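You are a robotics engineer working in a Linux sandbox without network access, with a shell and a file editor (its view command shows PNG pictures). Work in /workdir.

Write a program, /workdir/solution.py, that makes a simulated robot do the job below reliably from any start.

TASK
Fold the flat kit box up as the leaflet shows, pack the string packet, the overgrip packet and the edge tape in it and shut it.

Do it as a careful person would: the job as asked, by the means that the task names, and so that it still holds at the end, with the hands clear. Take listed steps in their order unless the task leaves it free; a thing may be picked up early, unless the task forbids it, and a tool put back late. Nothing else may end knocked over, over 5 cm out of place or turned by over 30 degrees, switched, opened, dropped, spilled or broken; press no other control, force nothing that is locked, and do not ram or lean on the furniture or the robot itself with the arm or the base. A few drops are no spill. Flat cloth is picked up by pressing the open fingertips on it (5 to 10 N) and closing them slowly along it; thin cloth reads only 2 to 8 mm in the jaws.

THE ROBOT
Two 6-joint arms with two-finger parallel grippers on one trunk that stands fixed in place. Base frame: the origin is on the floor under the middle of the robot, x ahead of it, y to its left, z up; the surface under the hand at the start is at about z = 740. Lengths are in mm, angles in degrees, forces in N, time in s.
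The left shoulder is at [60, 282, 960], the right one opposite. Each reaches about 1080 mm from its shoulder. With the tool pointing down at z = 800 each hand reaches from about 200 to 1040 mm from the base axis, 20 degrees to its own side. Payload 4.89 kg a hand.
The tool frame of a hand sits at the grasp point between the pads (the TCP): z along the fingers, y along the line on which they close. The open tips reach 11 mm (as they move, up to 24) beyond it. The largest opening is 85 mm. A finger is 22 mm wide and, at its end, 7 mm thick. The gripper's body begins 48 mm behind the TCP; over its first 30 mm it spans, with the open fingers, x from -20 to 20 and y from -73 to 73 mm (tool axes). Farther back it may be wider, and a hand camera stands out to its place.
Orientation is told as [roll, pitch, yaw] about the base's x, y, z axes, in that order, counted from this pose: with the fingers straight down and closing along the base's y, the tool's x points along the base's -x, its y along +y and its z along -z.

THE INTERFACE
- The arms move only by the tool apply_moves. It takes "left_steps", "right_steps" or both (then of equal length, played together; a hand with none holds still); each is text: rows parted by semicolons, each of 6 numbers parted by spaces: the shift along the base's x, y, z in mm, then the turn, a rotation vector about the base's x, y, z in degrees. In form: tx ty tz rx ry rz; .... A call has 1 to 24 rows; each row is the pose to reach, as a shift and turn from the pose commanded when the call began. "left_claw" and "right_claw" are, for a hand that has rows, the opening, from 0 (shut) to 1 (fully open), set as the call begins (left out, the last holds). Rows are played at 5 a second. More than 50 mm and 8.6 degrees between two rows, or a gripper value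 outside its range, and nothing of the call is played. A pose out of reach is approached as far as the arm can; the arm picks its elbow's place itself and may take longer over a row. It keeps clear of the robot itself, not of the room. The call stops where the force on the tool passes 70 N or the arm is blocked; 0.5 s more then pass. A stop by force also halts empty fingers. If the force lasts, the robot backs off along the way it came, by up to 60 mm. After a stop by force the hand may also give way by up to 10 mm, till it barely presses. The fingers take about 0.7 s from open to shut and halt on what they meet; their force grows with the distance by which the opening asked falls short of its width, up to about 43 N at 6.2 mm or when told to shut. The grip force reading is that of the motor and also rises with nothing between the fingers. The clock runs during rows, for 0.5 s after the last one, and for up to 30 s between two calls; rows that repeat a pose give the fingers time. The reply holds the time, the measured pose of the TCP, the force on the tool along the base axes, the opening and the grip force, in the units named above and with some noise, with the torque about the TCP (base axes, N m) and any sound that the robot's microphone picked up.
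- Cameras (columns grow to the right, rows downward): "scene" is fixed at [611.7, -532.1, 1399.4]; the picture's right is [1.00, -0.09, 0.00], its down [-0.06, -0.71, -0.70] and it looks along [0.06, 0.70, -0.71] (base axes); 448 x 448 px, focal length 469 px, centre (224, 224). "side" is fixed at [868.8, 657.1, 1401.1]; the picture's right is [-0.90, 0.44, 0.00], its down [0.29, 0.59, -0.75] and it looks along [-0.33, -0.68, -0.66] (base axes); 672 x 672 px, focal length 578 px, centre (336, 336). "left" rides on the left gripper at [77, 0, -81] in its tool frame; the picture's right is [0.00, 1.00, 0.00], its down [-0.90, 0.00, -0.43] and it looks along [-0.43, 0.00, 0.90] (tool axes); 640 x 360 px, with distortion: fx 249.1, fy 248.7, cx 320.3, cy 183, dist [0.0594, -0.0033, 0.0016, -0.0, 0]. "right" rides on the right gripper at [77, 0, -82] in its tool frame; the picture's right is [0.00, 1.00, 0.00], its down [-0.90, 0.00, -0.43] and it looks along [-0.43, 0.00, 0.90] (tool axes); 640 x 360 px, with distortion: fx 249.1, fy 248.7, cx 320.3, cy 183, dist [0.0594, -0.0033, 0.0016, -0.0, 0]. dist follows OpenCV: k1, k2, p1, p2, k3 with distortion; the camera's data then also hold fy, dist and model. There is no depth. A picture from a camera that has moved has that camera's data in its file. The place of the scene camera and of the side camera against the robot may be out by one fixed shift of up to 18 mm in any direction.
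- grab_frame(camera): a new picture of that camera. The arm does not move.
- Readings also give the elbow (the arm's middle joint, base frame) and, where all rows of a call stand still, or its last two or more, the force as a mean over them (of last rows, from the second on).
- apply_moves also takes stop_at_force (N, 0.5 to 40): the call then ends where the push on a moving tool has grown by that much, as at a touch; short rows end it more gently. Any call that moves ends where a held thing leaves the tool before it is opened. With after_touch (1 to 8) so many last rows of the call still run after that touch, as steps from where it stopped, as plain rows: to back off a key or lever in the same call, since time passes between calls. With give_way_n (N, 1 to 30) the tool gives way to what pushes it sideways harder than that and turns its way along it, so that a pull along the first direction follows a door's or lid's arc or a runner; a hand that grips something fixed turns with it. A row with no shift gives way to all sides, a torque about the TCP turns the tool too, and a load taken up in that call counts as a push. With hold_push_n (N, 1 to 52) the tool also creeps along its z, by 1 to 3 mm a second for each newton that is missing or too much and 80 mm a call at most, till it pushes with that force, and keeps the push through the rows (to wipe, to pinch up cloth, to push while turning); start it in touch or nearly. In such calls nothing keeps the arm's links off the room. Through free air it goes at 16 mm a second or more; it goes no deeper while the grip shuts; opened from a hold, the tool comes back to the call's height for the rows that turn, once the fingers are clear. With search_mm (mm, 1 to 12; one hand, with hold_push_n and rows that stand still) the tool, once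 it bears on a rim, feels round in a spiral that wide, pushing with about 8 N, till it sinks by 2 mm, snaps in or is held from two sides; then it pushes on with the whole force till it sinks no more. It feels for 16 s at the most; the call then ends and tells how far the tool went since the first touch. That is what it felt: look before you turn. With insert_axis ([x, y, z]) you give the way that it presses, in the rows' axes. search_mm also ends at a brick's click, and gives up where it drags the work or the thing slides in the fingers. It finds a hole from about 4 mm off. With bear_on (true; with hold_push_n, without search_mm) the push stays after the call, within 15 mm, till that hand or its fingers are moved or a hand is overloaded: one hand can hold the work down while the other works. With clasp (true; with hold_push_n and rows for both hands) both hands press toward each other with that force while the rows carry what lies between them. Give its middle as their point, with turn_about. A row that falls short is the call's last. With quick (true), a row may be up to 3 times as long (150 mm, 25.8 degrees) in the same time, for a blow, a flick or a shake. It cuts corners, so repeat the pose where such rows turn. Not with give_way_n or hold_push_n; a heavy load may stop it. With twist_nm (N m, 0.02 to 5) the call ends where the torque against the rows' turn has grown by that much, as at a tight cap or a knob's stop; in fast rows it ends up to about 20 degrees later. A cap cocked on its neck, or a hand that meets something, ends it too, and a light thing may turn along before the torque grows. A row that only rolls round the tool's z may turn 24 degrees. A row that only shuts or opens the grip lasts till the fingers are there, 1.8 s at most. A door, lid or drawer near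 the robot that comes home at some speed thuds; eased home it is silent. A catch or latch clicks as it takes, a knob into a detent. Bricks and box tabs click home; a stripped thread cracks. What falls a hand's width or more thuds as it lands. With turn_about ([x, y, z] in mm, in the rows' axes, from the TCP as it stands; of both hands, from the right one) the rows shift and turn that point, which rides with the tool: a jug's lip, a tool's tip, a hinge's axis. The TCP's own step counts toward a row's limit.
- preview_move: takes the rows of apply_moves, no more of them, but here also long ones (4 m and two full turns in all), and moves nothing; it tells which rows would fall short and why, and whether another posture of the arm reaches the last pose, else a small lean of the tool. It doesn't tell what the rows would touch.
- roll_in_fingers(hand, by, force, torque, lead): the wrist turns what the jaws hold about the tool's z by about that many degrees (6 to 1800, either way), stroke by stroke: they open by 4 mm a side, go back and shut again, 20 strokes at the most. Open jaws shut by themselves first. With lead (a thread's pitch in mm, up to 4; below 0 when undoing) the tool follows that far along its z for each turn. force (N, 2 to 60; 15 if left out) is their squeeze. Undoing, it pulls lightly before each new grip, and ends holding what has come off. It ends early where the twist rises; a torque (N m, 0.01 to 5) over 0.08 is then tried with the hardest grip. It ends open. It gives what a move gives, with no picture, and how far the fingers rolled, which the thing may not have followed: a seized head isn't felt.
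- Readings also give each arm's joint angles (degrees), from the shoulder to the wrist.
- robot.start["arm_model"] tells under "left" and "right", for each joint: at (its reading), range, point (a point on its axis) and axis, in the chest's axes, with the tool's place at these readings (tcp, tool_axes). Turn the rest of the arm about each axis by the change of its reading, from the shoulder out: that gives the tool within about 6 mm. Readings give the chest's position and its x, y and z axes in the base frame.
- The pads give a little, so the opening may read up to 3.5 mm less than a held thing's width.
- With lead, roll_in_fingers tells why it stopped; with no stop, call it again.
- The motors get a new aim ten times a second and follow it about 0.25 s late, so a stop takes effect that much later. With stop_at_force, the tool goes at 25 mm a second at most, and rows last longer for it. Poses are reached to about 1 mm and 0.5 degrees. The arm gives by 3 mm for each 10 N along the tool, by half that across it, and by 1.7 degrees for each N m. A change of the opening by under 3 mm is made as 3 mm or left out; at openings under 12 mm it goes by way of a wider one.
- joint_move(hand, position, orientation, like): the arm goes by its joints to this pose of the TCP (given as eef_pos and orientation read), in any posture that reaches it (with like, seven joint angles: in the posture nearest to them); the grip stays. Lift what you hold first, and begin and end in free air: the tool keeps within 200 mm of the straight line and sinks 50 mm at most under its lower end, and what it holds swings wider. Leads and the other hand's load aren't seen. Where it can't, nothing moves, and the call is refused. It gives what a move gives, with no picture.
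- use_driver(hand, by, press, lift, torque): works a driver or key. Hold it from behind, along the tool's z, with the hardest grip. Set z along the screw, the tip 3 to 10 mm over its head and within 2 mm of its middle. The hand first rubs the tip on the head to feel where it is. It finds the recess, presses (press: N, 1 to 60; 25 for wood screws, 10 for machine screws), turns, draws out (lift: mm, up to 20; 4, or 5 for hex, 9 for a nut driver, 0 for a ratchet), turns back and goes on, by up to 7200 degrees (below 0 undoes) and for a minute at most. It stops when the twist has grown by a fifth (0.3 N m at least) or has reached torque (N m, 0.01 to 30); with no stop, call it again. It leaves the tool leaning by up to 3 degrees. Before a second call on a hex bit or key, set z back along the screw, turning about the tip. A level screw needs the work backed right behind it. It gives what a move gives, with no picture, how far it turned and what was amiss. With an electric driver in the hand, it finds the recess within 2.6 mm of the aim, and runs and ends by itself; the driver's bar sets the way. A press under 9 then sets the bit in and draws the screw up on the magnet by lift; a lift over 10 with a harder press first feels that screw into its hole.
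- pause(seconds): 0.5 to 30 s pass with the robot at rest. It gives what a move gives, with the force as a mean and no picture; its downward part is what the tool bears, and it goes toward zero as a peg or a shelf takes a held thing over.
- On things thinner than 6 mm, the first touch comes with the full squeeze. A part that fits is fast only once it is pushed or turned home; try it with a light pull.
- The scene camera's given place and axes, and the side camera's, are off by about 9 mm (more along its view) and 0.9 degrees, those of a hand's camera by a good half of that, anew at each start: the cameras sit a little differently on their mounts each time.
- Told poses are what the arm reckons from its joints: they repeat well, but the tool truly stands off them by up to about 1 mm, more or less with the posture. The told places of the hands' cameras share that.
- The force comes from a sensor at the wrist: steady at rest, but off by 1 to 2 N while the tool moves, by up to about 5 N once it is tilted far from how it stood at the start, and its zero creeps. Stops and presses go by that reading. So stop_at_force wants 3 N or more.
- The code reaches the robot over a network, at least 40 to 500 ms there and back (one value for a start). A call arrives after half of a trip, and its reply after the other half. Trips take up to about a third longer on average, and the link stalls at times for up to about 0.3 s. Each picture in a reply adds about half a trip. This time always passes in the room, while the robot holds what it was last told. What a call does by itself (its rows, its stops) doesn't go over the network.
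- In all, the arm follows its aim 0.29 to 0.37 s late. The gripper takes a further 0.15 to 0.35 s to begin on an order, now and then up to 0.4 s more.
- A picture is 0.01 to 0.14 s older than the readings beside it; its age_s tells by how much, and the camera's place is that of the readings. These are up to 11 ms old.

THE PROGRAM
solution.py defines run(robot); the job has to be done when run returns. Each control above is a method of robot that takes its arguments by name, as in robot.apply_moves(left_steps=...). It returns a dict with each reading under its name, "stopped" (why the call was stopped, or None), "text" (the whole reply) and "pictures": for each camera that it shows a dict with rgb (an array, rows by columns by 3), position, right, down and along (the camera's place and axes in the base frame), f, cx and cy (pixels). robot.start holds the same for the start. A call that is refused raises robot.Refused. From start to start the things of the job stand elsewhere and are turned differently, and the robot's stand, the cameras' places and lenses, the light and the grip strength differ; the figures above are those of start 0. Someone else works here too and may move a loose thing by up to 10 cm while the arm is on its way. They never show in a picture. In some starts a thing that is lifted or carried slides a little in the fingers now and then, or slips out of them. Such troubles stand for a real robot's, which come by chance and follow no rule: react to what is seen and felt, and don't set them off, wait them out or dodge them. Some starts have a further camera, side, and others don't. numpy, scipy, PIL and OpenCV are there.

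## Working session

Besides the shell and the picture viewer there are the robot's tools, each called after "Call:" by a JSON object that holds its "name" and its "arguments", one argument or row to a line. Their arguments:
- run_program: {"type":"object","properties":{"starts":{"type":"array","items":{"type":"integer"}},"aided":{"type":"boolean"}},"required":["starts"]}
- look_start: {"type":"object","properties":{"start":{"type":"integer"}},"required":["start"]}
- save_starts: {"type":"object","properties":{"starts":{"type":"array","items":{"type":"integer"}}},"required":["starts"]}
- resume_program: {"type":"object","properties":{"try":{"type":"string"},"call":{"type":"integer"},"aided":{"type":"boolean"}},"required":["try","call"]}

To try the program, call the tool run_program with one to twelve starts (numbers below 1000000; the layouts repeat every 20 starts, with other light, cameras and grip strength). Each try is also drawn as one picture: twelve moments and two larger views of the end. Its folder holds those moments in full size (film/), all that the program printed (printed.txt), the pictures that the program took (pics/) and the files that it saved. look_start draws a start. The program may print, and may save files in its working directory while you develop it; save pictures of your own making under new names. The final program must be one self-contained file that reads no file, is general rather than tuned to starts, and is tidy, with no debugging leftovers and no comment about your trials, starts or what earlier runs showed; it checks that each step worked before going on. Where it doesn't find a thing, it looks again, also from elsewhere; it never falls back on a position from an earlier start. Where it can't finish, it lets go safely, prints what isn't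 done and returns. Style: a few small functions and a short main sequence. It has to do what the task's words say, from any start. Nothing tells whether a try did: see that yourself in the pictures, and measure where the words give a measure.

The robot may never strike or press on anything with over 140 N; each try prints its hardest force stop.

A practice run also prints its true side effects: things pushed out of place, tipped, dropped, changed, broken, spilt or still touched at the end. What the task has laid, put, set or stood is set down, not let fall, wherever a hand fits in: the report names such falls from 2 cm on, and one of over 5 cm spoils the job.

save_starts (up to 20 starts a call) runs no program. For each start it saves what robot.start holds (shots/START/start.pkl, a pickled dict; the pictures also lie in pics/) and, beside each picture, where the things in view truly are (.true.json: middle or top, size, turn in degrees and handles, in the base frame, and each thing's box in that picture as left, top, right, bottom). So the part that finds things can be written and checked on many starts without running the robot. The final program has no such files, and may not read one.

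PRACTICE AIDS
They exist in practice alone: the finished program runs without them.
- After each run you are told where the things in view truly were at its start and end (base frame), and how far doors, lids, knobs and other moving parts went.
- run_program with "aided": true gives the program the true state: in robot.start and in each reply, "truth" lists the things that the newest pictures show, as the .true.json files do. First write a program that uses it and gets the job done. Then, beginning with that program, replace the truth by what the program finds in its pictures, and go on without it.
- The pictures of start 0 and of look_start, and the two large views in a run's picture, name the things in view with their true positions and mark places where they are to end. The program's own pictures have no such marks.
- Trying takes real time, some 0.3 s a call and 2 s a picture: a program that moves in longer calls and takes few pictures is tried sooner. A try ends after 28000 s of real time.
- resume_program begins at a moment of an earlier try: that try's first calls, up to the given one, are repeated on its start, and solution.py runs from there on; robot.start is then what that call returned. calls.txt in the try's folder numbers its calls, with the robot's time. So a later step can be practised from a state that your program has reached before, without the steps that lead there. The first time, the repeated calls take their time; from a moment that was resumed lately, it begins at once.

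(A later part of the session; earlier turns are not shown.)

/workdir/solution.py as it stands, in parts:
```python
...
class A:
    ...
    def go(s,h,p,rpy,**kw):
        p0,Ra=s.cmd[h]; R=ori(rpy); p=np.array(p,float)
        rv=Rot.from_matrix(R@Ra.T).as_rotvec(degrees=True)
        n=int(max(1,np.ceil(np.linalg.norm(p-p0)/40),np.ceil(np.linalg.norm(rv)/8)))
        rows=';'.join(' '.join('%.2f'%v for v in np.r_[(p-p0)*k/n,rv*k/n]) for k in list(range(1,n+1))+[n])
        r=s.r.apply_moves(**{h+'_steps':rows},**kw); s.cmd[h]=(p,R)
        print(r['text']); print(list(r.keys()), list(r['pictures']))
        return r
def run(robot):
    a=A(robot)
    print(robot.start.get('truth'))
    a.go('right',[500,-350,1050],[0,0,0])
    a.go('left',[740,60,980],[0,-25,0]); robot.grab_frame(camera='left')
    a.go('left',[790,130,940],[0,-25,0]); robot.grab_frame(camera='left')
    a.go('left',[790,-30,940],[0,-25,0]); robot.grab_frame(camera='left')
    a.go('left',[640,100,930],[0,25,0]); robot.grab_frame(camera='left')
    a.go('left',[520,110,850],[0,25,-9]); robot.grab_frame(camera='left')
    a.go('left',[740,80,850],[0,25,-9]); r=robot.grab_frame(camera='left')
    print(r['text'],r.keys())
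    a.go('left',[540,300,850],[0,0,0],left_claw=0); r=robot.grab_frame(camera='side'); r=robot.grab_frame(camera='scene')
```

Call:
{"name": "run_program", "arguments": {
  "starts": [0],
  "aided": true
}}

```text
start 0: the program ran to its end; ended at 22 s after 16 calls; force stops 0; side effects: none; picture: runs/002_start0/film.png
truly, at the start (base frame, mm): flat kit box middle [560.0, 107.0, 741.0], turned -99.0 degrees; string packet middle [609.0, 364.0, 748.0], turned -127.0 degrees; flat kit box inside top [562.0, 107.0, 743.0], turned -99.0 degrees; overgrip packet middle [600.0, -195.0, 749.0], turned -121.0 degrees; edge tape middle [686.0, -179.0, 749.0], turned -91.0 degrees; flat kit box left side middle [580.0, 224.0, 741.0], turned to 0.0 degrees (shut 90.0, open 0.0); flat kit box left back ear middle [669.0, 209.0, 741.0], turned to 0.0 degrees (shut 90.0, open 0.0); flat kit box left front ear middle [488.0, 239.0, 741.0], turned to -0.0 degrees (shut 90.0, open 0.0); flat kit box left lid wing middle [755.0, 185.0, 741.0], turned to 0.0 degrees (shut 90.0, open 0.0); flat kit box back wall middle [650.0, 92.0, 741.0], turned to -0.0 degrees (shut 90.0, open 0.0); flat kit box front wall middle [471.0, 122.0, 741.0], turned to -0.0 degrees (shut 90.0, open 0.0); flat kit box wall top middle [446.0, 126.0, 741.0], turned to -0.0 degrees (shut 90.0, open 0.0); flat kit box right side middle [541.0, -9.0, 741.0], turned to 0.0 degrees (shut 90.0, open 0.0); flat kit box lid middle [734.0, 78.0, 741.0], turned to 0.0 degrees (shut 90.0, open 0.0); flat kit box right back ear middle [630.0, -24.0, 741.0], turned to 0.0 degrees (shut 90.0, open 0.0); flat kit box inner wall middle [422.0, 130.0, 741.0], turned to 0.0 degrees (shut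 90.0, open 0.0)
truly, at the end (base frame, mm): flat kit box middle [560.0, 107.0, 741.0], turned -99.0 degrees; string packet middle [609.0, 364.0, 748.0], turned -127.0 degrees; flat kit box inside top [562.0, 107.0, 743.0], turned -99.0 degrees; overgrip packet middle [600.0, -195.0, 749.0], turned -121.0 degrees; edge tape middle [686.0, -179.0, 749.0], turned -91.0 degrees; flat kit box left front ear middle [488.0, 239.0, 741.0], turned to -0.0 degrees (shut 90.0, open 0.0); flat kit box left side middle [580.0, 224.0, 741.0], turned to 0.0 degrees (shut 90.0, open 0.0); flat kit box left back ear middle [669.0, 209.0, 741.0], turned to 0.0 degrees (shut 90.0, open 0.0); flat kit box front wall middle [471.0, 122.0, 741.0], turned to -0.0 degrees (shut 90.0, open 0.0); flat kit box wall top middle [446.0, 126.0, 741.0], turned to -0.0 degrees (shut 90.0, open 0.0); flat kit box inner wall middle [422.0, 130.0, 741.0], turned to 0.0 degrees (shut 90.0, open 0.0); flat kit box back wall middle [650.0, 92.0, 741.0], turned to -0.0 degrees (shut 90.0, open 0.0); flat kit box left lid wing middle [755.0, 185.0, 741.0], turned to 0.0 degrees (shut 90.0, open 0.0); flat kit box lid middle [734.0, 78.0, 741.0], turned to 0.0 degrees (shut 90.0, open 0.0); flat kit box right front ear middle [450.0, 6.0, 741.0], turned to -0.0 degrees (shut 90.0, open 0.0); flat kit box right side middle [541.0, -9.0, 741.0], turned to 0.0 degrees (shut 90.0, open 0.0)
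truly, parts that move: flat kit box left side turns from 90 (shut) to 0 (open) degrees: 0 at the start, 0 to 0 on the way, 0 at the end; flat kit box left back ear turns from 90 (shut) to 0 (open) degrees: 0 at the start, 0 to 0 on the way, 0 at the end; flat kit box left front ear turns from 90 (shut) to 0 (open) degrees: -0 at the start, -0 to -0 on the way, -0 at the end; flat kit box left lid wing turns from 90 (shut) to 0 (open) degrees: 0 at the start, 0 to 0 on the way, 0 at the end; flat kit box back wall turns from 90 (shut) to 0 (open) degrees: -0 at the start, -0 to -0 on the way, -0 at the end; flat kit box front wall turns from 90 (shut) to 0 (open) degrees: -0 at the start, -0 to -0 on the way, -0 at the end; flat kit box wall top turns from 90 (shut) to 0 (open) degrees: -0 at the start, -0 to -0 on the way, -0 at the end; flat kit box right side turns from 90 (shut) to 0 (open) degrees: 0 at the start, 0 to 0 on the way, 0 at the end
ints allow a turn about the tool's z of", 'chest position', 'chest axes', 'truth', 'pictures'] []
time_s: 18.1
left_eef_pos: [739.6, 80.6, 849.7]
left_orientation: [-0.2, 24.8, -9.0]
left_ft_force: [-1.3, 0.7, 0.5]
left_ft_torque: [-0.07, -0.21, 0.02]
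left_width: 85.2
left_finger_force: 0.0
left_joint angles: [15.4, 60.0, 0.0, 39.0, 74.4, 87.1, 5.8]
left_elbow: [413.1, 315.1, 1172.1]
right_eef_pos: [499.7, -349.5, 1050.4]
right_orientation: [0.0, 0.0, 0.0]
right_ft_force: [-0.3, 0.3, -0.1]
right_ft_torque: [-0.05, -0.02, 0.0]
right_width: 85.2
right_finger_force: 0.1
right_joint angles: [-8.4, -7.7, 0.0, 110.8, 103.1, 90.0, -8.4]
right_elbow: [5.0, -405.1, 1380.9]
left joints allow a turn about the tool's z of: [180.0, -170.0]
chest position: [-0.0, 0.1, 960.0]
chest axes: [[1.0, 0.0, 0.0], [0.0, 1.0, 0.0], [0.0, 0.0, 1.0]]
['stopped', 'text', 'time_s', 'left_eef_pos', 'left_orientation', 'left_ft_force', 'left_ft_torque', 'left_width', 'left_finger_force', 'left_joint angles', 'left_elbow', 'right_eef_pos', 'right_orientation', 'right_ft_force', 'right_ft_torque', 'right_width', 'right_finger_force', 'right_joint angles', 'right_elbow', "left joints allow a turn about the tool's z of", 'chest position', 'chest axes', 'truth', 'pictures'] []
taken dict_keys(['stopped', 'text', 'taken', 'truth', 'pictures'])
time_s: 21.4
left_eef_pos: [540.4, 300.3, 850.2]
left_orientation: [0.0, 0.0, -0.1]
left_ft_force: [0.4, 0.2, -0.1]
left_ft_torque: [-0.02, 0.04, 0.0]
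left_width: 0.0
left_finger_force: 33.4
left_joint angles: [-1.7, 13.9, 0.0, 121.7, 135.7, 90.0, -1.8]
left_elbow: [162.0, 416.0, 1373.0]
right_eef_pos: [499.8, -349.5, 1050.4]
right_orientation: [0.0, 0.0, 0.0]
right_ft_force: [-0.4, 0.5, -0.1]
right_ft_torque: [-0.07, -0.06, 0.0]
right_width: 85.2
right_finger_force: 0.1
right_joint angles: [-8.4, -7.7, 0.0, 110.8, 103.1, 90.0, -8.4]
right_elbow: [5.0, -405.1, 1380.9]
left joints allow a turn about the tool's z of: [170.0, -170.0]
chest position: [-0.0, 0.1, 960.0]
chest axes: [[1.0, 0.0001, 0.0], [-0.0001, 1.0, 0.0], [0.0, 0.0, 1.0]]
['stopped', 'text', 'time_s', 'left_eef_pos', 'left_orientation', 'left_ft_force', 'left_ft_torque', 'left_width', 'left_finger_force', 'left_joint angles', 'left_elbow', 'right_eef_pos', 'right_orientation', 'right_ft_force', 'right_ft_torque', 'right_width', 'right_finger_force', 'right_joint angles', 'right_elbow', "left joints allow a turn about the tool's z of", 'chest position', 'chest axes', 'truth', 'pictures'] []
```

```bash
cd /workdir; ls -R runs/002_start0; cat runs/002_start0/calls.txt; head -c 1500 runs/002_start0/printed.txt
```

```text
runs/002_start0:
calls.txt
film
film.png
pics
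printed.txt
solution.py

runs/002_start0/film:
00_0s.png
01_0s.png
02_7s.png
03_7s.png
04_13s.png
05_13s.png
06_18s.png
07_18s.png
08_22s.png
09_22s.png
10_22s.png
11_22s.png

runs/002_start0/pics:
000_left.json
000_left.png
000_right.json
000_right.png
000_scene.json
000_scene.png
000_side.json
000_side.png
003_left.json
003_left.png
006_left.json
006_left.png
008_left.json
008_left.png
011_left.json
011_left.png
013_left.json
013_left.png
016_left.json
016_left.png
018_side.json
018_side.png
019_scene.json
019_scene.png
1 2.1 s apply_moves
2 4.7 s apply_moves
3 5.0 s grab_frame
4 6.9 s apply_moves
5 7.3 s grab_frame
6 9.6 s apply_moves
7 10.0 s grab_frame
8 12.7 s apply_moves
9 13.1 s grab_frame
10 15.2 s apply_moves
11 15.5 s grab_frame
12 18.1 s apply_moves
13 18.5 s grab_frame
14 21.4 s apply_moves
15 21.7 s grab_frame
16 22.1 s grab_frame
[{'name': 'flat kit box', 'centre': [560.0, 107.0, 741.0], 'size': [193.0, 138.0, 3.0], 'yaw': -99.0, 'tilt': 0, 'foot_top_z': [740.0, 743.0]}, {'name': 'string packet', 'centre': [609.0, 364.0, 748.0], 'size': [52.0, 85.0, 17.0], 'yaw': -127.0, 'tilt': 0, 'foot_top_z': [740.0, 757.0]}, {'name': 'flat kit box inside', 'top': [562.0, 107.0, 743.0], 'size': [166.0, 101.0], 'yaw': -99.0}, {'name': 'overgrip packet', 'centre': [600.0, -195.0, 749.0], 'size': [46.0, 70.0, 19.0], 'yaw': -121.0, 'tilt': 0, 'foot_top_z': [740.0, 759.0]}, {'name': 'edge tape', 'centre': [686.0, -179.0, 749.0], 'size': [51.0, 51.0, 18.0], 'yaw': -91.0, 'tilt': 0, 'foot_top_z': [740.0, 758.0]}, {'name': 'flat kit box left side', 'centre': [580.0, 224.0, 741.0], 'moves': 'turns', 'axis': [0.99, -0.16, 0.0], 'pivot': [576.0, 202.0, 741.0], 'now': 0.0, 'shut_open': [90.0, 0.0]}, {'name': 'flat kit box left back ear', 'centre': [669.0, 209.0, 741.0], 'handles':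 [[685.0, 197.0, 741.0]], 'moves': 'turns', 'axis': [-0.16, -0.99, 0.0], 'pivot': [645.0, 214.0, 741.0], 'now': 0.0, 'shut_open': [90.0, 0.0]}, {'name': 'flat kit box left front ear', 'centre': [488.0, 239.0, 741.0], 'handles': [[466.0, 233.0, 741.0]], 'moves': 'turns', 'axis': [0.16, 0.99, 0.0], 'pivot': [515.0, 235.0, 741.0], 'now': -0.0, 'shut_open': [90.0, 0.0]}, {'name': 'flat kit box left lid wing', 'centre': [755.0, 185.0, 741.0], 'handles': [[766.0, 194.0, 741.0]], 'moves': 'turns', 'axis': [0.99, -0.16, 0.0], 'pivot': [749.0, 169.0, 741.0], '
```

```bash
cd /workdir; python3 -c "
from PIL import Image
import numpy as np
P='runs/002_start0/pics/'
ims=[np.array(Image.open(P+n+'_left.png').convert('RGB').rotate(180).resize((1280,720),Image.LANCZOS)) for n in ['006','008']]
Image.fromarray(np.vstack(ims)).save('pics/leaf.png')
ims=[np.array(Image.open(P+n+'_left.png').convert('RGB').rotate(180)) for n in ['003','011','013','016']]
Image.fromarray(np.vstack([np.hstack(ims[:2]),np.hstack(ims[2:])])).save('pics/v.png')
"
```

```text
(no output)
```

View /workdir/pics/leaf.png

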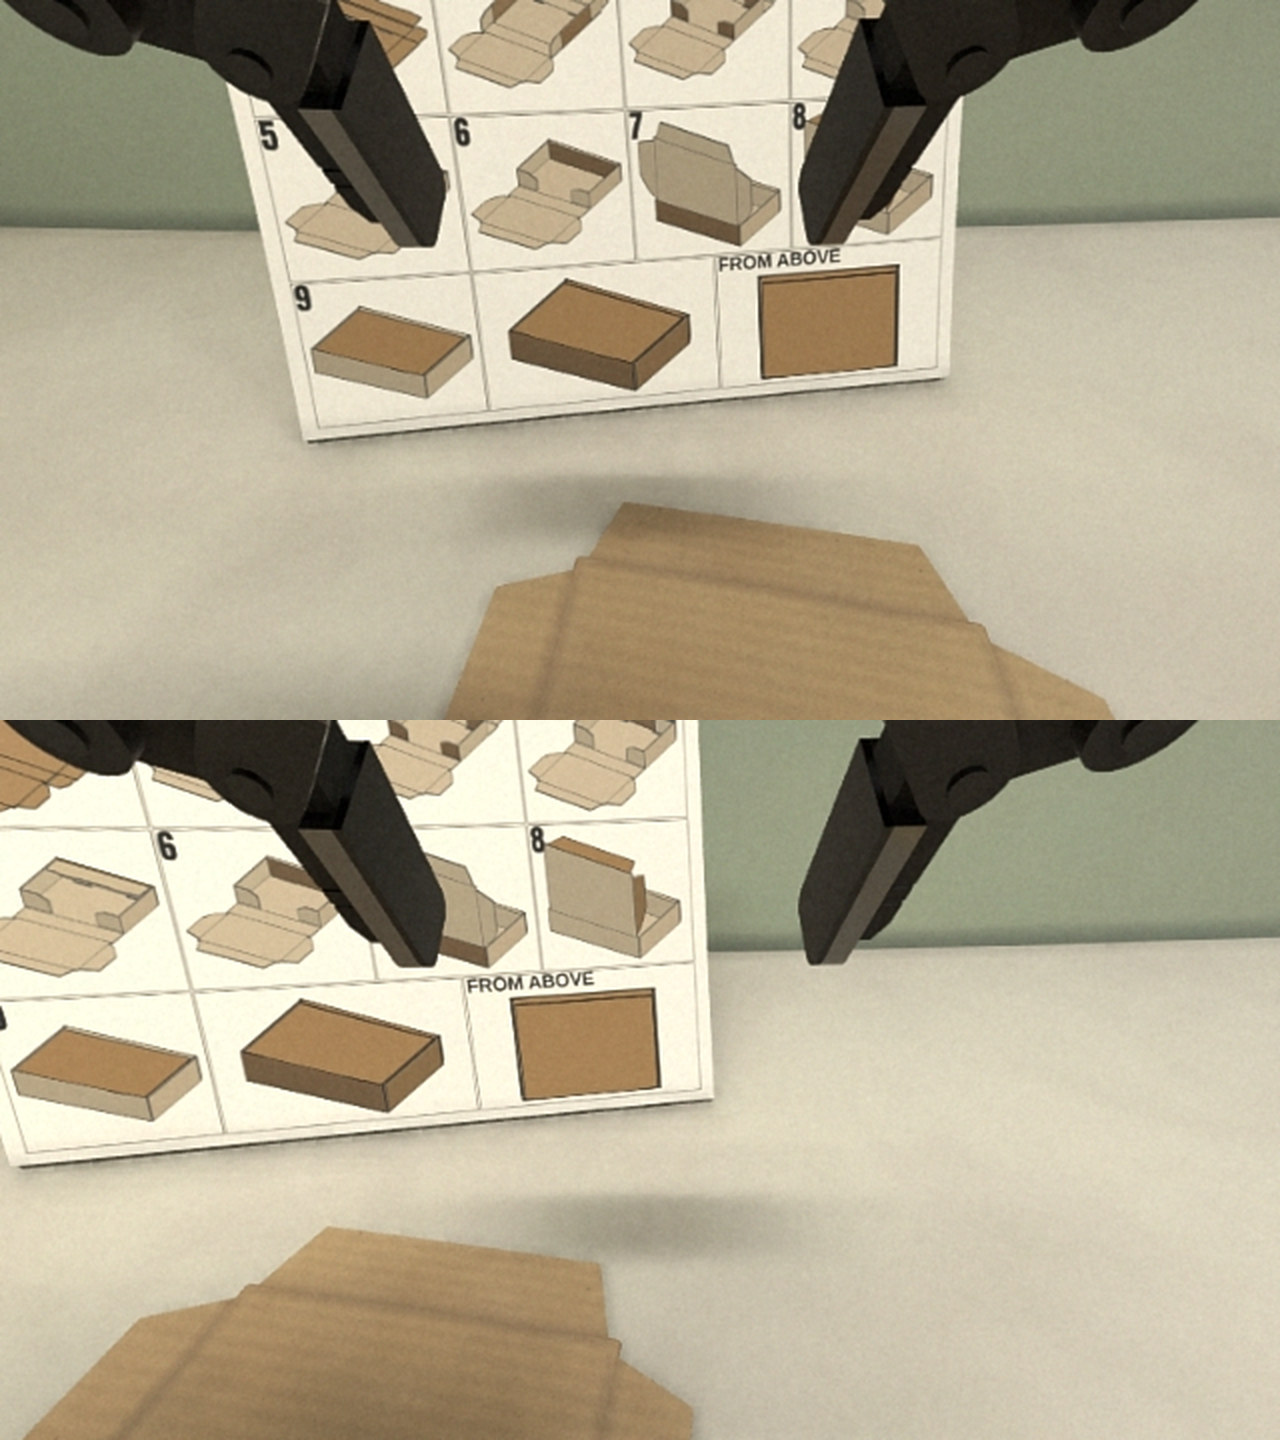

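View /workdir/pics/v.png

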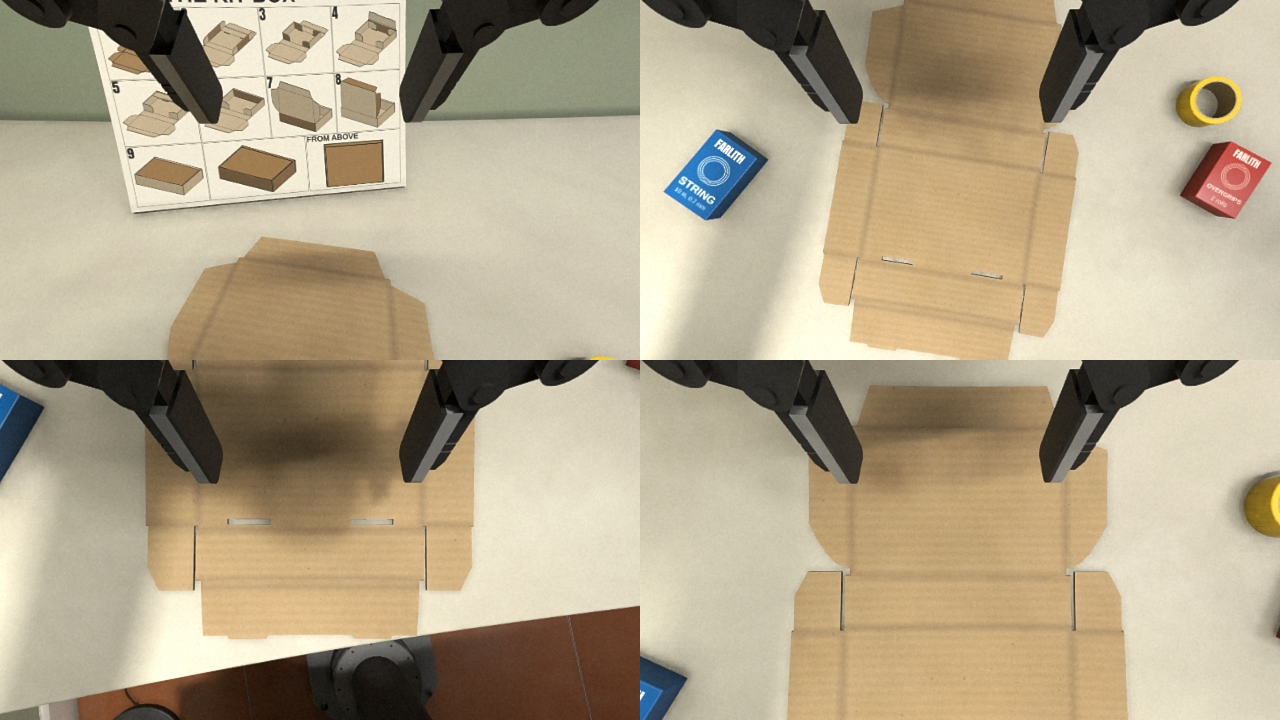

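```bash
cd /workdir; python3 - <<'EOF'
s=open('solution.py').read()
s=s[:s.index('def run')].replace("print(r['text']); print(list(r.keys()), list(r['pictures']))","")+'''def run(robot):
    a=A(robot)
    a.go('right',[500,-350,1050],[0,0,0])
    a.go('left',[800,140,1060],[0,-60,0]); robot.grab_frame(camera='left')
    a.go('left',[880,140,1010],[0,-65,0]); robot.grab_frame(camera='left')
    a.go('left',[880,10,1010],[0,-65,0]); robot.grab_frame(camera='left')
    a.go('left',[860,140,950],[0,-65,0]); robot.grab_frame(camera='left')
    a.go('left',[860,10,950],[0,-65,0]); robot.grab_frame(camera='left')
    for x in (520,600,680,760,840):
        a.go('left',[x,107-(x-560)*0.16,830],[0,25,-9]); robot.grab_frame(camera='left')
'''
open('solution.py','w').write(s)
EOF
```

```text
(no output)
```

Call:
{"name": "run_program", "arguments": {
  "starts": [0]
}}

```text
start 0: the program ran to its end; ended at 28 s after 21 calls; force stops 0; side effects: none; picture: runs/003_start0/film.png
truly, at the start (base frame, mm): flat kit box middle [560.0, 107.0, 741.0], turned -99.0 degrees; string packet middle [609.0, 364.0, 748.0], turned -127.0 degrees; flat kit box inside top [562.0, 107.0, 743.0], turned -99.0 degrees; overgrip packet middle [600.0, -195.0, 749.0], turned -121.0 degrees; edge tape middle [686.0, -179.0, 749.0], turned -91.0 degrees; flat kit box left side middle [580.0, 224.0, 741.0], turned to 0.0 degrees (shut 90.0, open 0.0); flat kit box left back ear middle [669.0, 209.0, 741.0], turned to 0.0 degrees (shut 90.0, open 0.0); flat kit box left front ear middle [488.0, 239.0, 741.0], turned to -0.0 degrees (shut 90.0, open 0.0); flat kit box left lid wing middle [755.0, 185.0, 741.0], turned to 0.0 degrees (shut 90.0, open 0.0); flat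 kit box back wall middle [650.0, 92.0, 741.0], turned to -0.0 degrees (shut 90.0, open 0.0); flat kit box front wall middle [471.0, 122.0, 741.0], turned to -0.0 degrees (shut 90.0, open 0.0); flat kit box wall top middle [446.0, 126.0, 741.0], turned to -0.0 degrees (shut 90.0, open 0.0); flat kit box right side middle [541.0, -9.0, 741.0], turned to 0.0 degrees (shut 90.0, open 0.0); flat kit box lid middle [734.0, 78.0, 741.0], turned to 0.0 degrees (shut 90.0, open 0.0); flat kit box right back ear middle [630.0, -24.0, 741.0], turned to 0.0 degrees (shut 90.0, open 0.0); flat kit box inner wall middle [422.0, 130.0, 741.0], turned to 0.0 degrees (shut 90.0, open 0.0)
truly, at the end (base frame, mm): flat kit box middle [560.0, 107.0, 741.0], turned -99.0 degrees; string packet middle [609.0, 364.0, 748.0], turned -127.0 degrees; flat kit box inside top [562.0, 107.0, 743.0], turned -99.0 degrees; overgrip packet middle [600.0, -195.0, 749.0], turned -121.0 degrees; edge tape middle [686.0, -179.0, 749.0], turned -91.0 degrees; flat kit box lid flap middle [814.0, 65.0, 741.0], turned to 0.0 degrees (shut 90.0, open 0.0); flat kit box lid middle [734.0, 78.0, 741.0], turned to 0.0 degrees (shut 90.0, open 0.0); flat kit box left lid wing middle [755.0, 185.0, 741.0], turned to 0.0 degrees (shut 90.0, open 0.0); flat kit box right lid wing middle [719.0, -29.0, 741.0], turned to 0.0 degrees (shut 90.0, open 0.0); flat kit box back wall middle [650.0, 92.0, 741.0], turned to -0.0 degrees (shut 90.0, open 0.0); flat kit box left back ear middle [669.0, 209.0, 741.0], turned to 0.0 degrees (shut 90.0, open 0.0); flat kit box right back ear middle [630.0, -24.0, 741.0], turned to 0.0 degrees (shut 90.0, open 0.0); box leaflet middle [1011.0, 136.0, 873.0], turned -83.0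 degrees; flat kit box left side middle [580.0, 224.0, 741.0], turned to 0.0 degrees (shut 90.0, open 0.0); flat kit box right side middle [541.0, -9.0, 741.0], turned to 0.0 degrees (shut 90.0, open 0.0); flat kit box front wall middle [471.0, 122.0, 741.0], turned to -0.0 degrees (shut 90.0, open 0.0)
truly, parts that move: flat kit box left side turns from 90 (shut) to 0 (open) degrees: 0 at the start, 0 to 0 on the way, 0 at the end; flat kit box left back ear turns from 90 (shut) to 0 (open) degrees: 0 at the start, 0 to 0 on the way, 0 at the end; flat kit box left front ear turns from 90 (shut) to 0 (open) degrees: -0 at the start, -0 to -0 on the way, -0 at the end; flat kit box left lid wing turns from 90 (shut) to 0 (open) degrees: 0 at the start, 0 to 0 on the way, 0 at the end; flat kit box back wall turns from 90 (shut) to 0 (open) degrees: -0 at the start, -0 to -0 on the way, -0 at the end; flat kit box front wall turns from 90 (shut) to 0 (open) degrees: -0 at the start, -0 to -0 on the way, -0 at the end; flat kit box wall top turns from 90 (shut) to 0 (open) degrees: -0 at the start, -0 to -0 on the way, -0 at the end; flat kit box right side turns from 90 (shut) to 0 (open) degrees: 0 at the start, 0 to 0 on the way, 0 at the end
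```

```bash
cd /workdir; ls runs/003_start0/pics/*left.png; cat > tools.py <<'EOF'
import json, glob, numpy as np, cv2
from PIL import Image
def load(png):
    c=json.load(open(png[:-4]+'.json')); c['rgb']=np.array(Image.open(png).convert('RGB')); return c
def project(c,P):
    P=np.asarray(P,float); d=P-np.array(c['position'])
    z=d@np.array(c['along']); x=d@np.array(c['right'])/z; y=d@np.array(c['down'])/z
    if 'dist' in c:
        k1,k2,p1,p2,k3=c['dist']; r2=x*x+y*y; k=1+k1*r2+k2*r2**2+k3*r2**3
        x,y=x*k+2*p1*x*y+p2*(r2+2*x*x), y*k+p1*(r2+2*y*y)+2*p2*x*y
    return np.stack([c['cx']+c['f']*x,c['cy']+c.get('fy',c['f'])*y],-1)
def rect(c,o,yaw,ur,vr,s=2,z=743):
    """image x = v (to the box's right), image y = -u"""
    a=np.radians(yaw); eu=np.array([np.cos(a),np.sin(a),0]); ev=np.array([-np.sin(a),np.cos(a),0])
    u=np.arange(ur[1],ur[0],-1/s); v=np.arange(vr[1],vr[0],-1/s)
    P=np.array([o[0],o[1],z])+u[:,None,None]*eu+v[None,:,None]*ev
    m=project(c,P).astype('float32')
    return cv2.remap(c['rgb'],m[...,0],m[...,1],cv2.INTER_CUBIC)
def sheet(files,out,cols=2,size=None,rot=False):
    ims=[Image.open(f).convert('RGB') for f in files]
    if rot: ims=[i.rotate(180) for i in ims]
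    size=size or ims[0].size
    ims=[np.array(i.resize(size,Image.LANCZOS)) for i in ims]
    while len(ims)%cols: ims.append(ims[0]*0)
    Image.fromarray(np.vstack([np.hstack(ims[i:i+cols]) for i in range(0,len(ims),cols)])).save(out)
EOF
python3 -c "
from tools import *
f=sorted(glob.glob('runs/003_start0/pics/*left.png'))
sheet(f[2:6],'pics/v.png',2,(960,540),True)
"
```

```text
runs/003_start0/pics/000_left.png
runs/003_start0/pics/003_left.png
runs/003_start0/pics/006_left.png
runs/003_start0/pics/008_left.png
runs/003_start0/pics/011_left.png
runs/003_start0/pics/013_left.png
runs/003_start0/pics/016_left.png
runs/003_start0/pics/018_left.png
runs/003_start0/pics/020_left.png
runs/003_start0/pics/023_left.png
runs/003_start0/pics/025_left.png
```

View /workdir/pics/v.png

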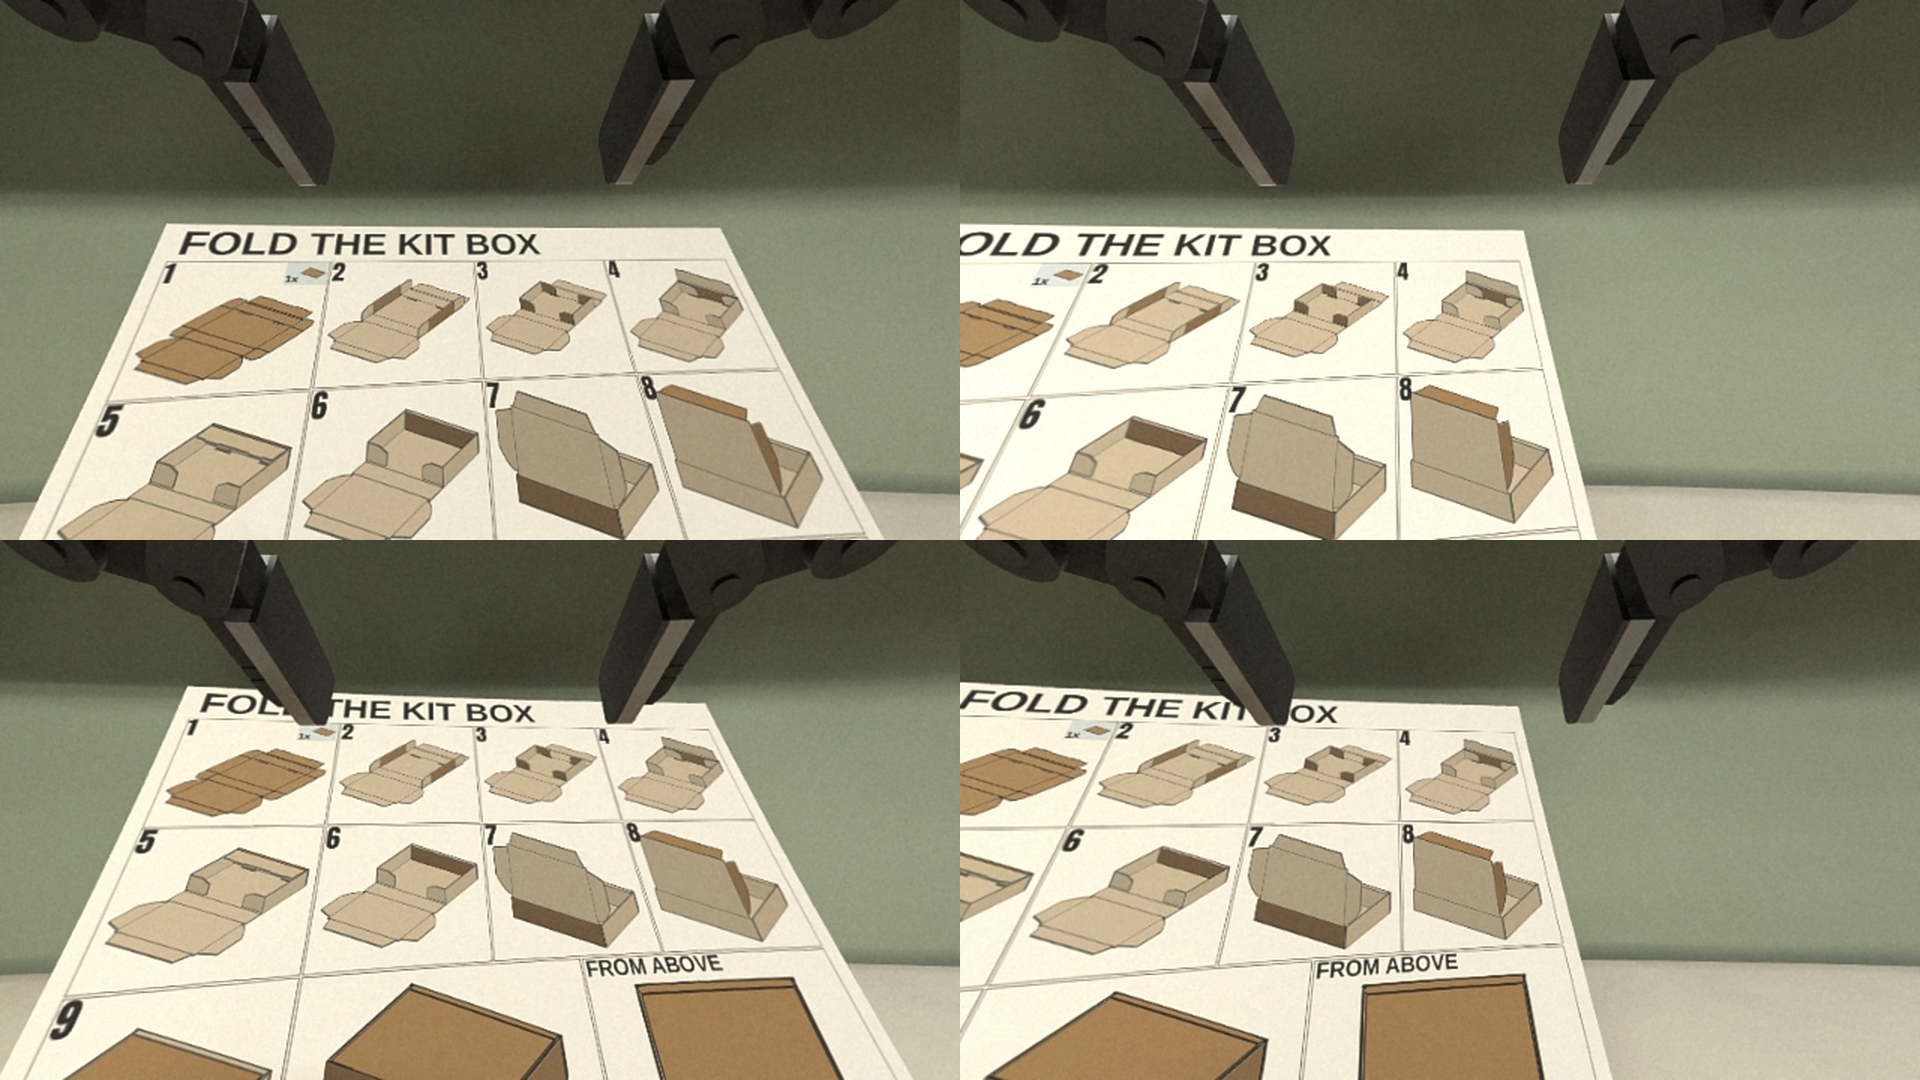

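```bash
cd /workdir; python3 - <<'EOF'
from tools import *
import collections
acc=collections.defaultdict(list)
for s in range(20):
    T={}
    for f in glob.glob(f'shots/{s}/pics/*.true.json'):
        for t in json.load(open(f))['things']: T[t['name']]=t
    o=np.array(T['flat kit box']['centre'][:2])
    # refine yaw by the far parts
    far=[T[n]['centre'][:2] for n in('flat kit box lid','flat kit box lid flap') if n in T]
    a=np.radians(T['flat kit box']['yaw']+90)
    if far: d=np.array(far[-1])-o; a=np.arctan2(d[1],d[0])
    M=np.array([[np.cos(a),np.sin(a)],[-np.sin(a),np.cos(a)]])
    for n,t in T.items():
        if 'pivot' in t:
            acc[n].append(np.r_[M@(np.array(t['centre'][:2])-o),M@(np.array(t['pivot'][:2])-o),M@(np.array(t['handles'][0][:2])-o) if 'handles' in t else [0,0]])
    if s==0: print(np.degrees(a))
for n,v in sorted(acc.items()): print(n,len(v),np.round(np.mean(v,0),1))
f=sorted(glob.glob('runs/003_start0/pics/*left.png'))[6:]
out=None
rng=[(-175,-70),(-70,5),(5,85),(85,165),(165,285)]
parts=[rect(load(p),(560,107),-9.4,r,(-160,160),3) for p,r in zip(f,rng)][::-1]
im=np.vstack(parts).copy()
for u in range(-160,285,20):
    y=int((285-u)*3); cv2.line(im,(0,y),(12,y),(0,0,255),1); cv2.putText(im,str(u),(14,y+4),0,0.4,(0,0,255))
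for v in range(-140,160,20):
    x=int((160-v)*3); cv2.line(im,(x,0),(x,12),(0,0,255),1); cv2.putText(im,str(v),(x-10,24),0,0.4,(0,0,255))
Image.fromarray(im).save('pics/v.png')
EOF
```

```text
-9.462322208025617
flat kit box back wall 20 [90.9 -0.  69.2  0.   0.   0. ]
flat kit box front wall 16 [-90.7  -0.1 -68.9  -0.3   0.    0. ]
flat kit box inner wall 10 [-1.400e+02 -1.000e-01 -1.187e+02 -1.000e-01 -1.532e+02 -1.000e-01]
flat kit box left back ear 20 [ 90.2 117.9  65.8 118.9 108.3 109.2]
flat kit box left front ear 20 [ -92.7  118.   -65.7  118.7 -113.6  109. ]
flat kit box left lid wing 19 [179.1 108.1 176.3  92.2 188.6 119.1]
flat kit box left side 20 [  0.  118.1   0.   96.5   0.    0. ]
flat kit box lid 19 [176.5   0.2 112.2  -0.    0.    0. ]
flat kit box lid flap 10 [2.576e+02 0.000e+00 2.403e+02 1.000e-01 2.672e+02 2.000e-01]
flat kit box right back ear 15 [  90.2 -117.9   65.9 -118.7  108.5 -113.7]
flat kit box right front ear 6 [ -92.4 -118.2  -65.5 -118.9 -113.4 -114. ]
flat kit box right lid wing 10 [ 179.2 -108.1  176.5  -92.   188.7 -119. ]
flat kit box right side 16 [ 1.000e-01 -1.182e+02  2.000e-01 -9.640e+01  0.000e+00  0.000e+00]
flat kit box wall top 13 [-1.156e+02 -1.000e-01 -1.119e+02 -1.000e-01  0.000e+00  0.000e+00]
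```

View /workdir/pics/v.png

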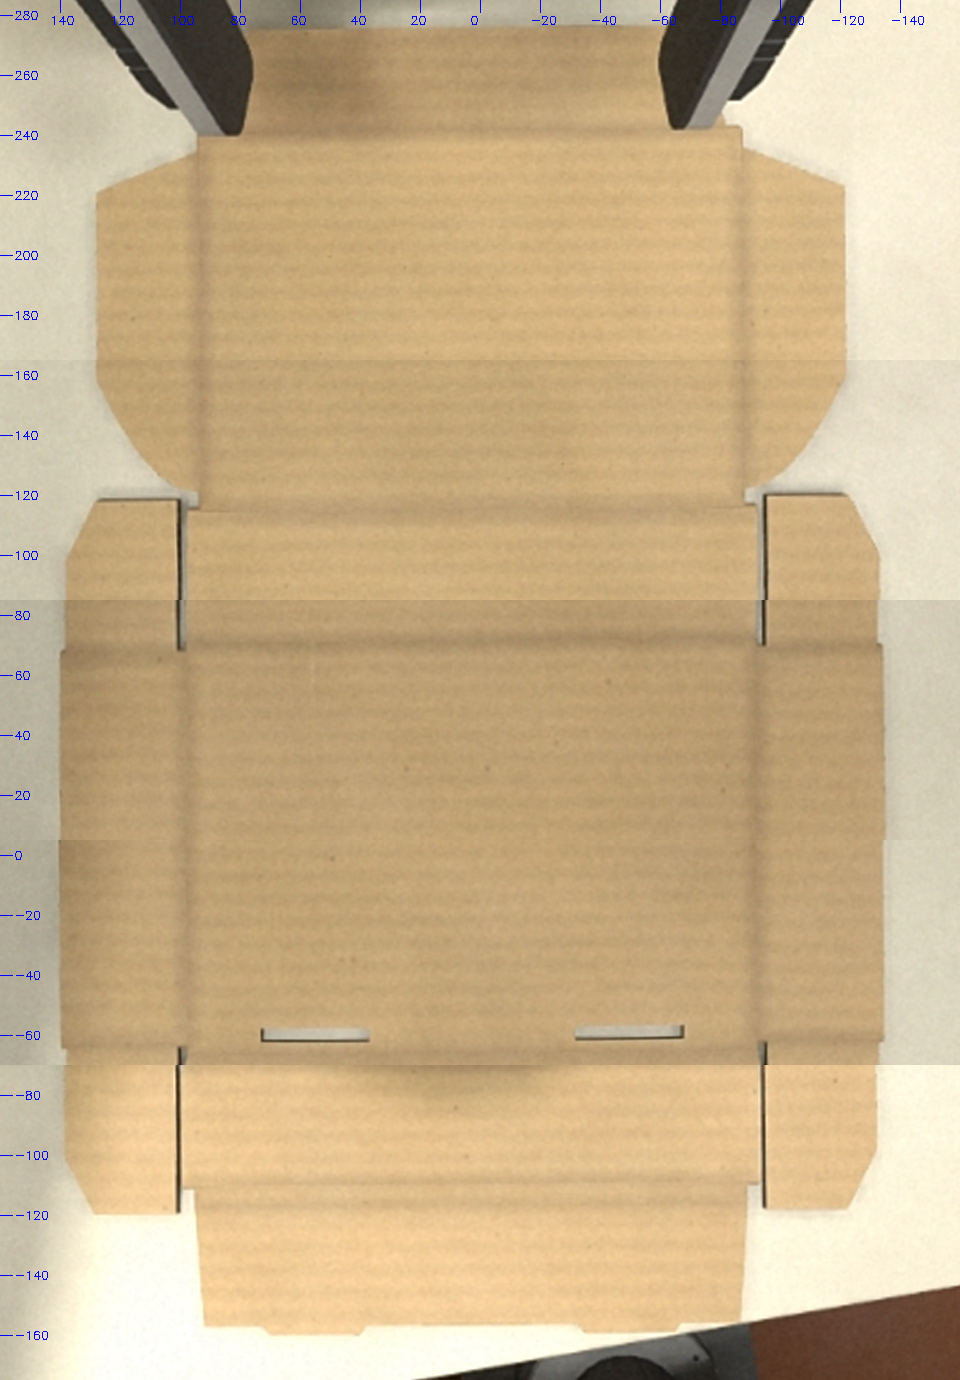

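```bash
cd /workdir; mkdir -p dev
cat > dev/lib.py <<'EOF'
import numpy as np
from scipy.spatial.transform import Rotation as Rot
R0=np.diag([-1.,1,-1]); HANDS=('left','right'); TABLE=740.
def ori(rpy): return Rot.from_euler('xyz',rpy,degrees=True).as_matrix()@R0
def rot(axis,deg): return Rot.from_rotvec(np.array(axis,float)*deg,degrees=True).as_matrix()
X,Y,Z=np.eye(3)
def between(a,b,t):
    rv=Rot.from_matrix(b[1]@a[1].T).as_rotvec()
    return a[0]+(b[0]-a[0])*t, Rot.from_rotvec(rv*t).as_matrix()@a[1]
def gap(a,b): return np.linalg.norm(b[0]-a[0]), np.degrees(Rot.from_matrix(b[1]@a[1].T).magnitude())
class Arms:
    def __init__(s,robot):
        s.robot=robot; s.last=robot.start; s.truth={}; s.note(robot.start)
        s.aim={h:s.pose(h) for h in HANDS}
    def note(s,r):
        for t in r.get('truth') or []: s.truth[t['name'].replace('flat kit box ','')]=dict(t,t=s.last['time_s'])
    def pose(s,h): return np.array(s.last[h+'_eef_pos']),ori(s.last[h+'_orientation'])
    def force(s,h): return np.array(s.last[h+'_ft_force'])
    def move(s,left=None,right=None,step=40,turn=8,rest=0,**kw):
        paths={h:(p if isinstance(p,list) else [p]) for h,p in(('left',left),('right',right)) if p is not None}
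        n=max(map(len,paths.values())); rows={h:[] for h in paths}; at=dict(s.aim)
        for i in range(n):
            to={h:p[min(i,len(p)-1)] for h,p in paths.items()}
            k=int(max(1,*[np.ceil(max(gap(at[h],to[h])[0]/step,gap(at[h],to[h])[1]/turn)-1e-6) for h in paths]))
            for h in paths: rows[h]+=[between(at[h],to[h],j/k) for j in range(1,k+1)]
            at.update(to)
        for h in rows: rows[h]+=[rows[h][-1]]*rest
        for i in range(0,len(next(iter(rows.values()))),24):
            args={h+'_steps':';'.join(' '.join('%.2f'%v for v in np.r_[p-s.aim[h][0],Rot.from_matrix(R@s.aim[h][1].T).as_rotvec(degrees=True)]) for p,R in rows[h][i:i+24]) for h in rows}
            s.last=r=s.robot.apply_moves(**args,**kw); s.note(r)
            if r['stopped']:
                if 'stop_at_force' not in kw: print('STOP',r['stopped'])
                for h in rows: s.aim[h]=s.pose(h)
                return r['stopped']
            for h in rows: s.aim[h]=rows[h][i:i+24][-1]
    def shift(s,h,d,**kw): return s.move(**{h:(s.aim[h][0]+np.array(d,float),s.aim[h][1])},**kw)
    def claw(s,h,mm,rest=3): return s.move(**{h:s.aim[h],h+'_claw':float(np.clip(mm/85,0,1))},rest=rest)
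    def look(s,*cams):
        for c in cams: r=s.robot.grab_frame(camera=c); s.note(r)
        return r['pictures'][c]
    def pause(s,t): s.last=s.robot.pause(seconds=t); s.note(s.last)
class Box:
    def __init__(s,o,yaw): s.o=np.array([o[0],o[1],TABLE]); s.R=rot(Z,yaw); s.yaw=yaw
    def tip(s,p,R=np.eye(3),reach=24.):
        R=s.R@R@R0
        return s.o+s.R@np.array(p,float)-reach*R[:,2],R
    def local(s,pose,reach=24.): return s.R.T@(pose[0]+reach*pose[1][:,2]-s.o)
def true_box(a):
    T=a.truth; o=np.array(T['flat kit box']['centre'][:2]); yaw=T['flat kit box']['yaw']+90
    return Box(o,yaw)
SH={'left side':'LS','right side':'RS','left front ear':'LFE','right front ear':'RFE','left back ear':'LBE','right back ear':'RBE','front wall':'FW','wall top':'WT','inner wall':'IW','back wall':'BW','lid':'LID','left lid wing':'LW','right lid wing':'RW','lid flap':'FL'}
def show(a,B,tag,hands=HANDS):
    t=a.last['time_s']; f=lambda v:'('+' '.join('%.1f'%x for x in v)+')'
    s=' '.join('%s %s F%s'%(h[0],f(B.local(a.pose(h))),f(B.R.T@a.force(h))) for h in hands)
    ang=' '.join('%s=%g'%(v,a.truth[k]['now']) for k,v in SH.items() if k in a.truth and a.truth[k]['t']>=t-0.01 and abs(a.truth[k]['now'])>0)
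    b=a.truth.get('flat kit box',{})
    snd=[l for l in a.last['text'].split('\n') if 'sound' in l or 'heard' in l]
    print('%s t%.0f %s | %s | %s %s %s'%(tag,t,s,ang,b.get('centre'),b.get('yaw'),b.get('tilt') or ''),*snd)
EOF
cat > mk <<'EOF'
#!/bin/bash
cd /workdir; cat dev/lib.py $(for e in "$@"; do echo dev/$e.py; done) > solution.py
EOF
chmod +x mk
cat > dev/e1.py <<'EOF'
def run(robot):
    a=Arms(robot); B=true_box(a); B=Box((560,107),-9.4)
    RH=rot(X,25)
    a.move(left=B.tip((0,148,60)),right=B.tip((0,-40,60),RH),left_claw=0,right_claw=0,rest=2)
    show(a,B,'above')
    a.move(left=B.tip((0,148,8)),right=B.tip((0,-40,14),RH),rest=2)
    show(a,B,'near')
    print(a.shift('right',(0,0,-20),step=2,stop_at_force=10)); show(a,B,'press'); print(a.last['text'])
    print(a.shift('left',(0,0,-20),step=2,stop_at_force=3)); show(a,B,'touch')
    a.pause(1); show(a,B,'rest')
    for i in range(3):
        a.shift('left',(0,0,0.5),rest=2); show(a,B,'up')
    a.look('side','left')
    for i in range(10):
        a.shift('left',-B.R@Y*1.0*(1 if i>1 else -0.0)+0*Z,rest=2); show(a,B,'in')
        if abs((B.R.T@a.force('left'))[1])>5: break
    p0=B.local(a.aim['left'])
    for th in (3,6,10,15,20,30,40,50,60,70,80,90):
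        t=np.radians(th)
        a.move(left=B.tip(p0+np.array([0,-43*(1-np.cos(t)),43*np.sin(t)*(1 if th<40 else np.cos((t-0.6)*0.8))])),step=3,rest=2); show(a,B,'arc%d'%th)
    a.look('side','left')
    a.move(left=B.tip((0,160,40)),step=8,rest=2); show(a,B,'rel')
    for i in range(3): a.pause(5); show(a,B,'wait')
    a.look('side')
EOF
./mk e1
```

```text
(no output)
```

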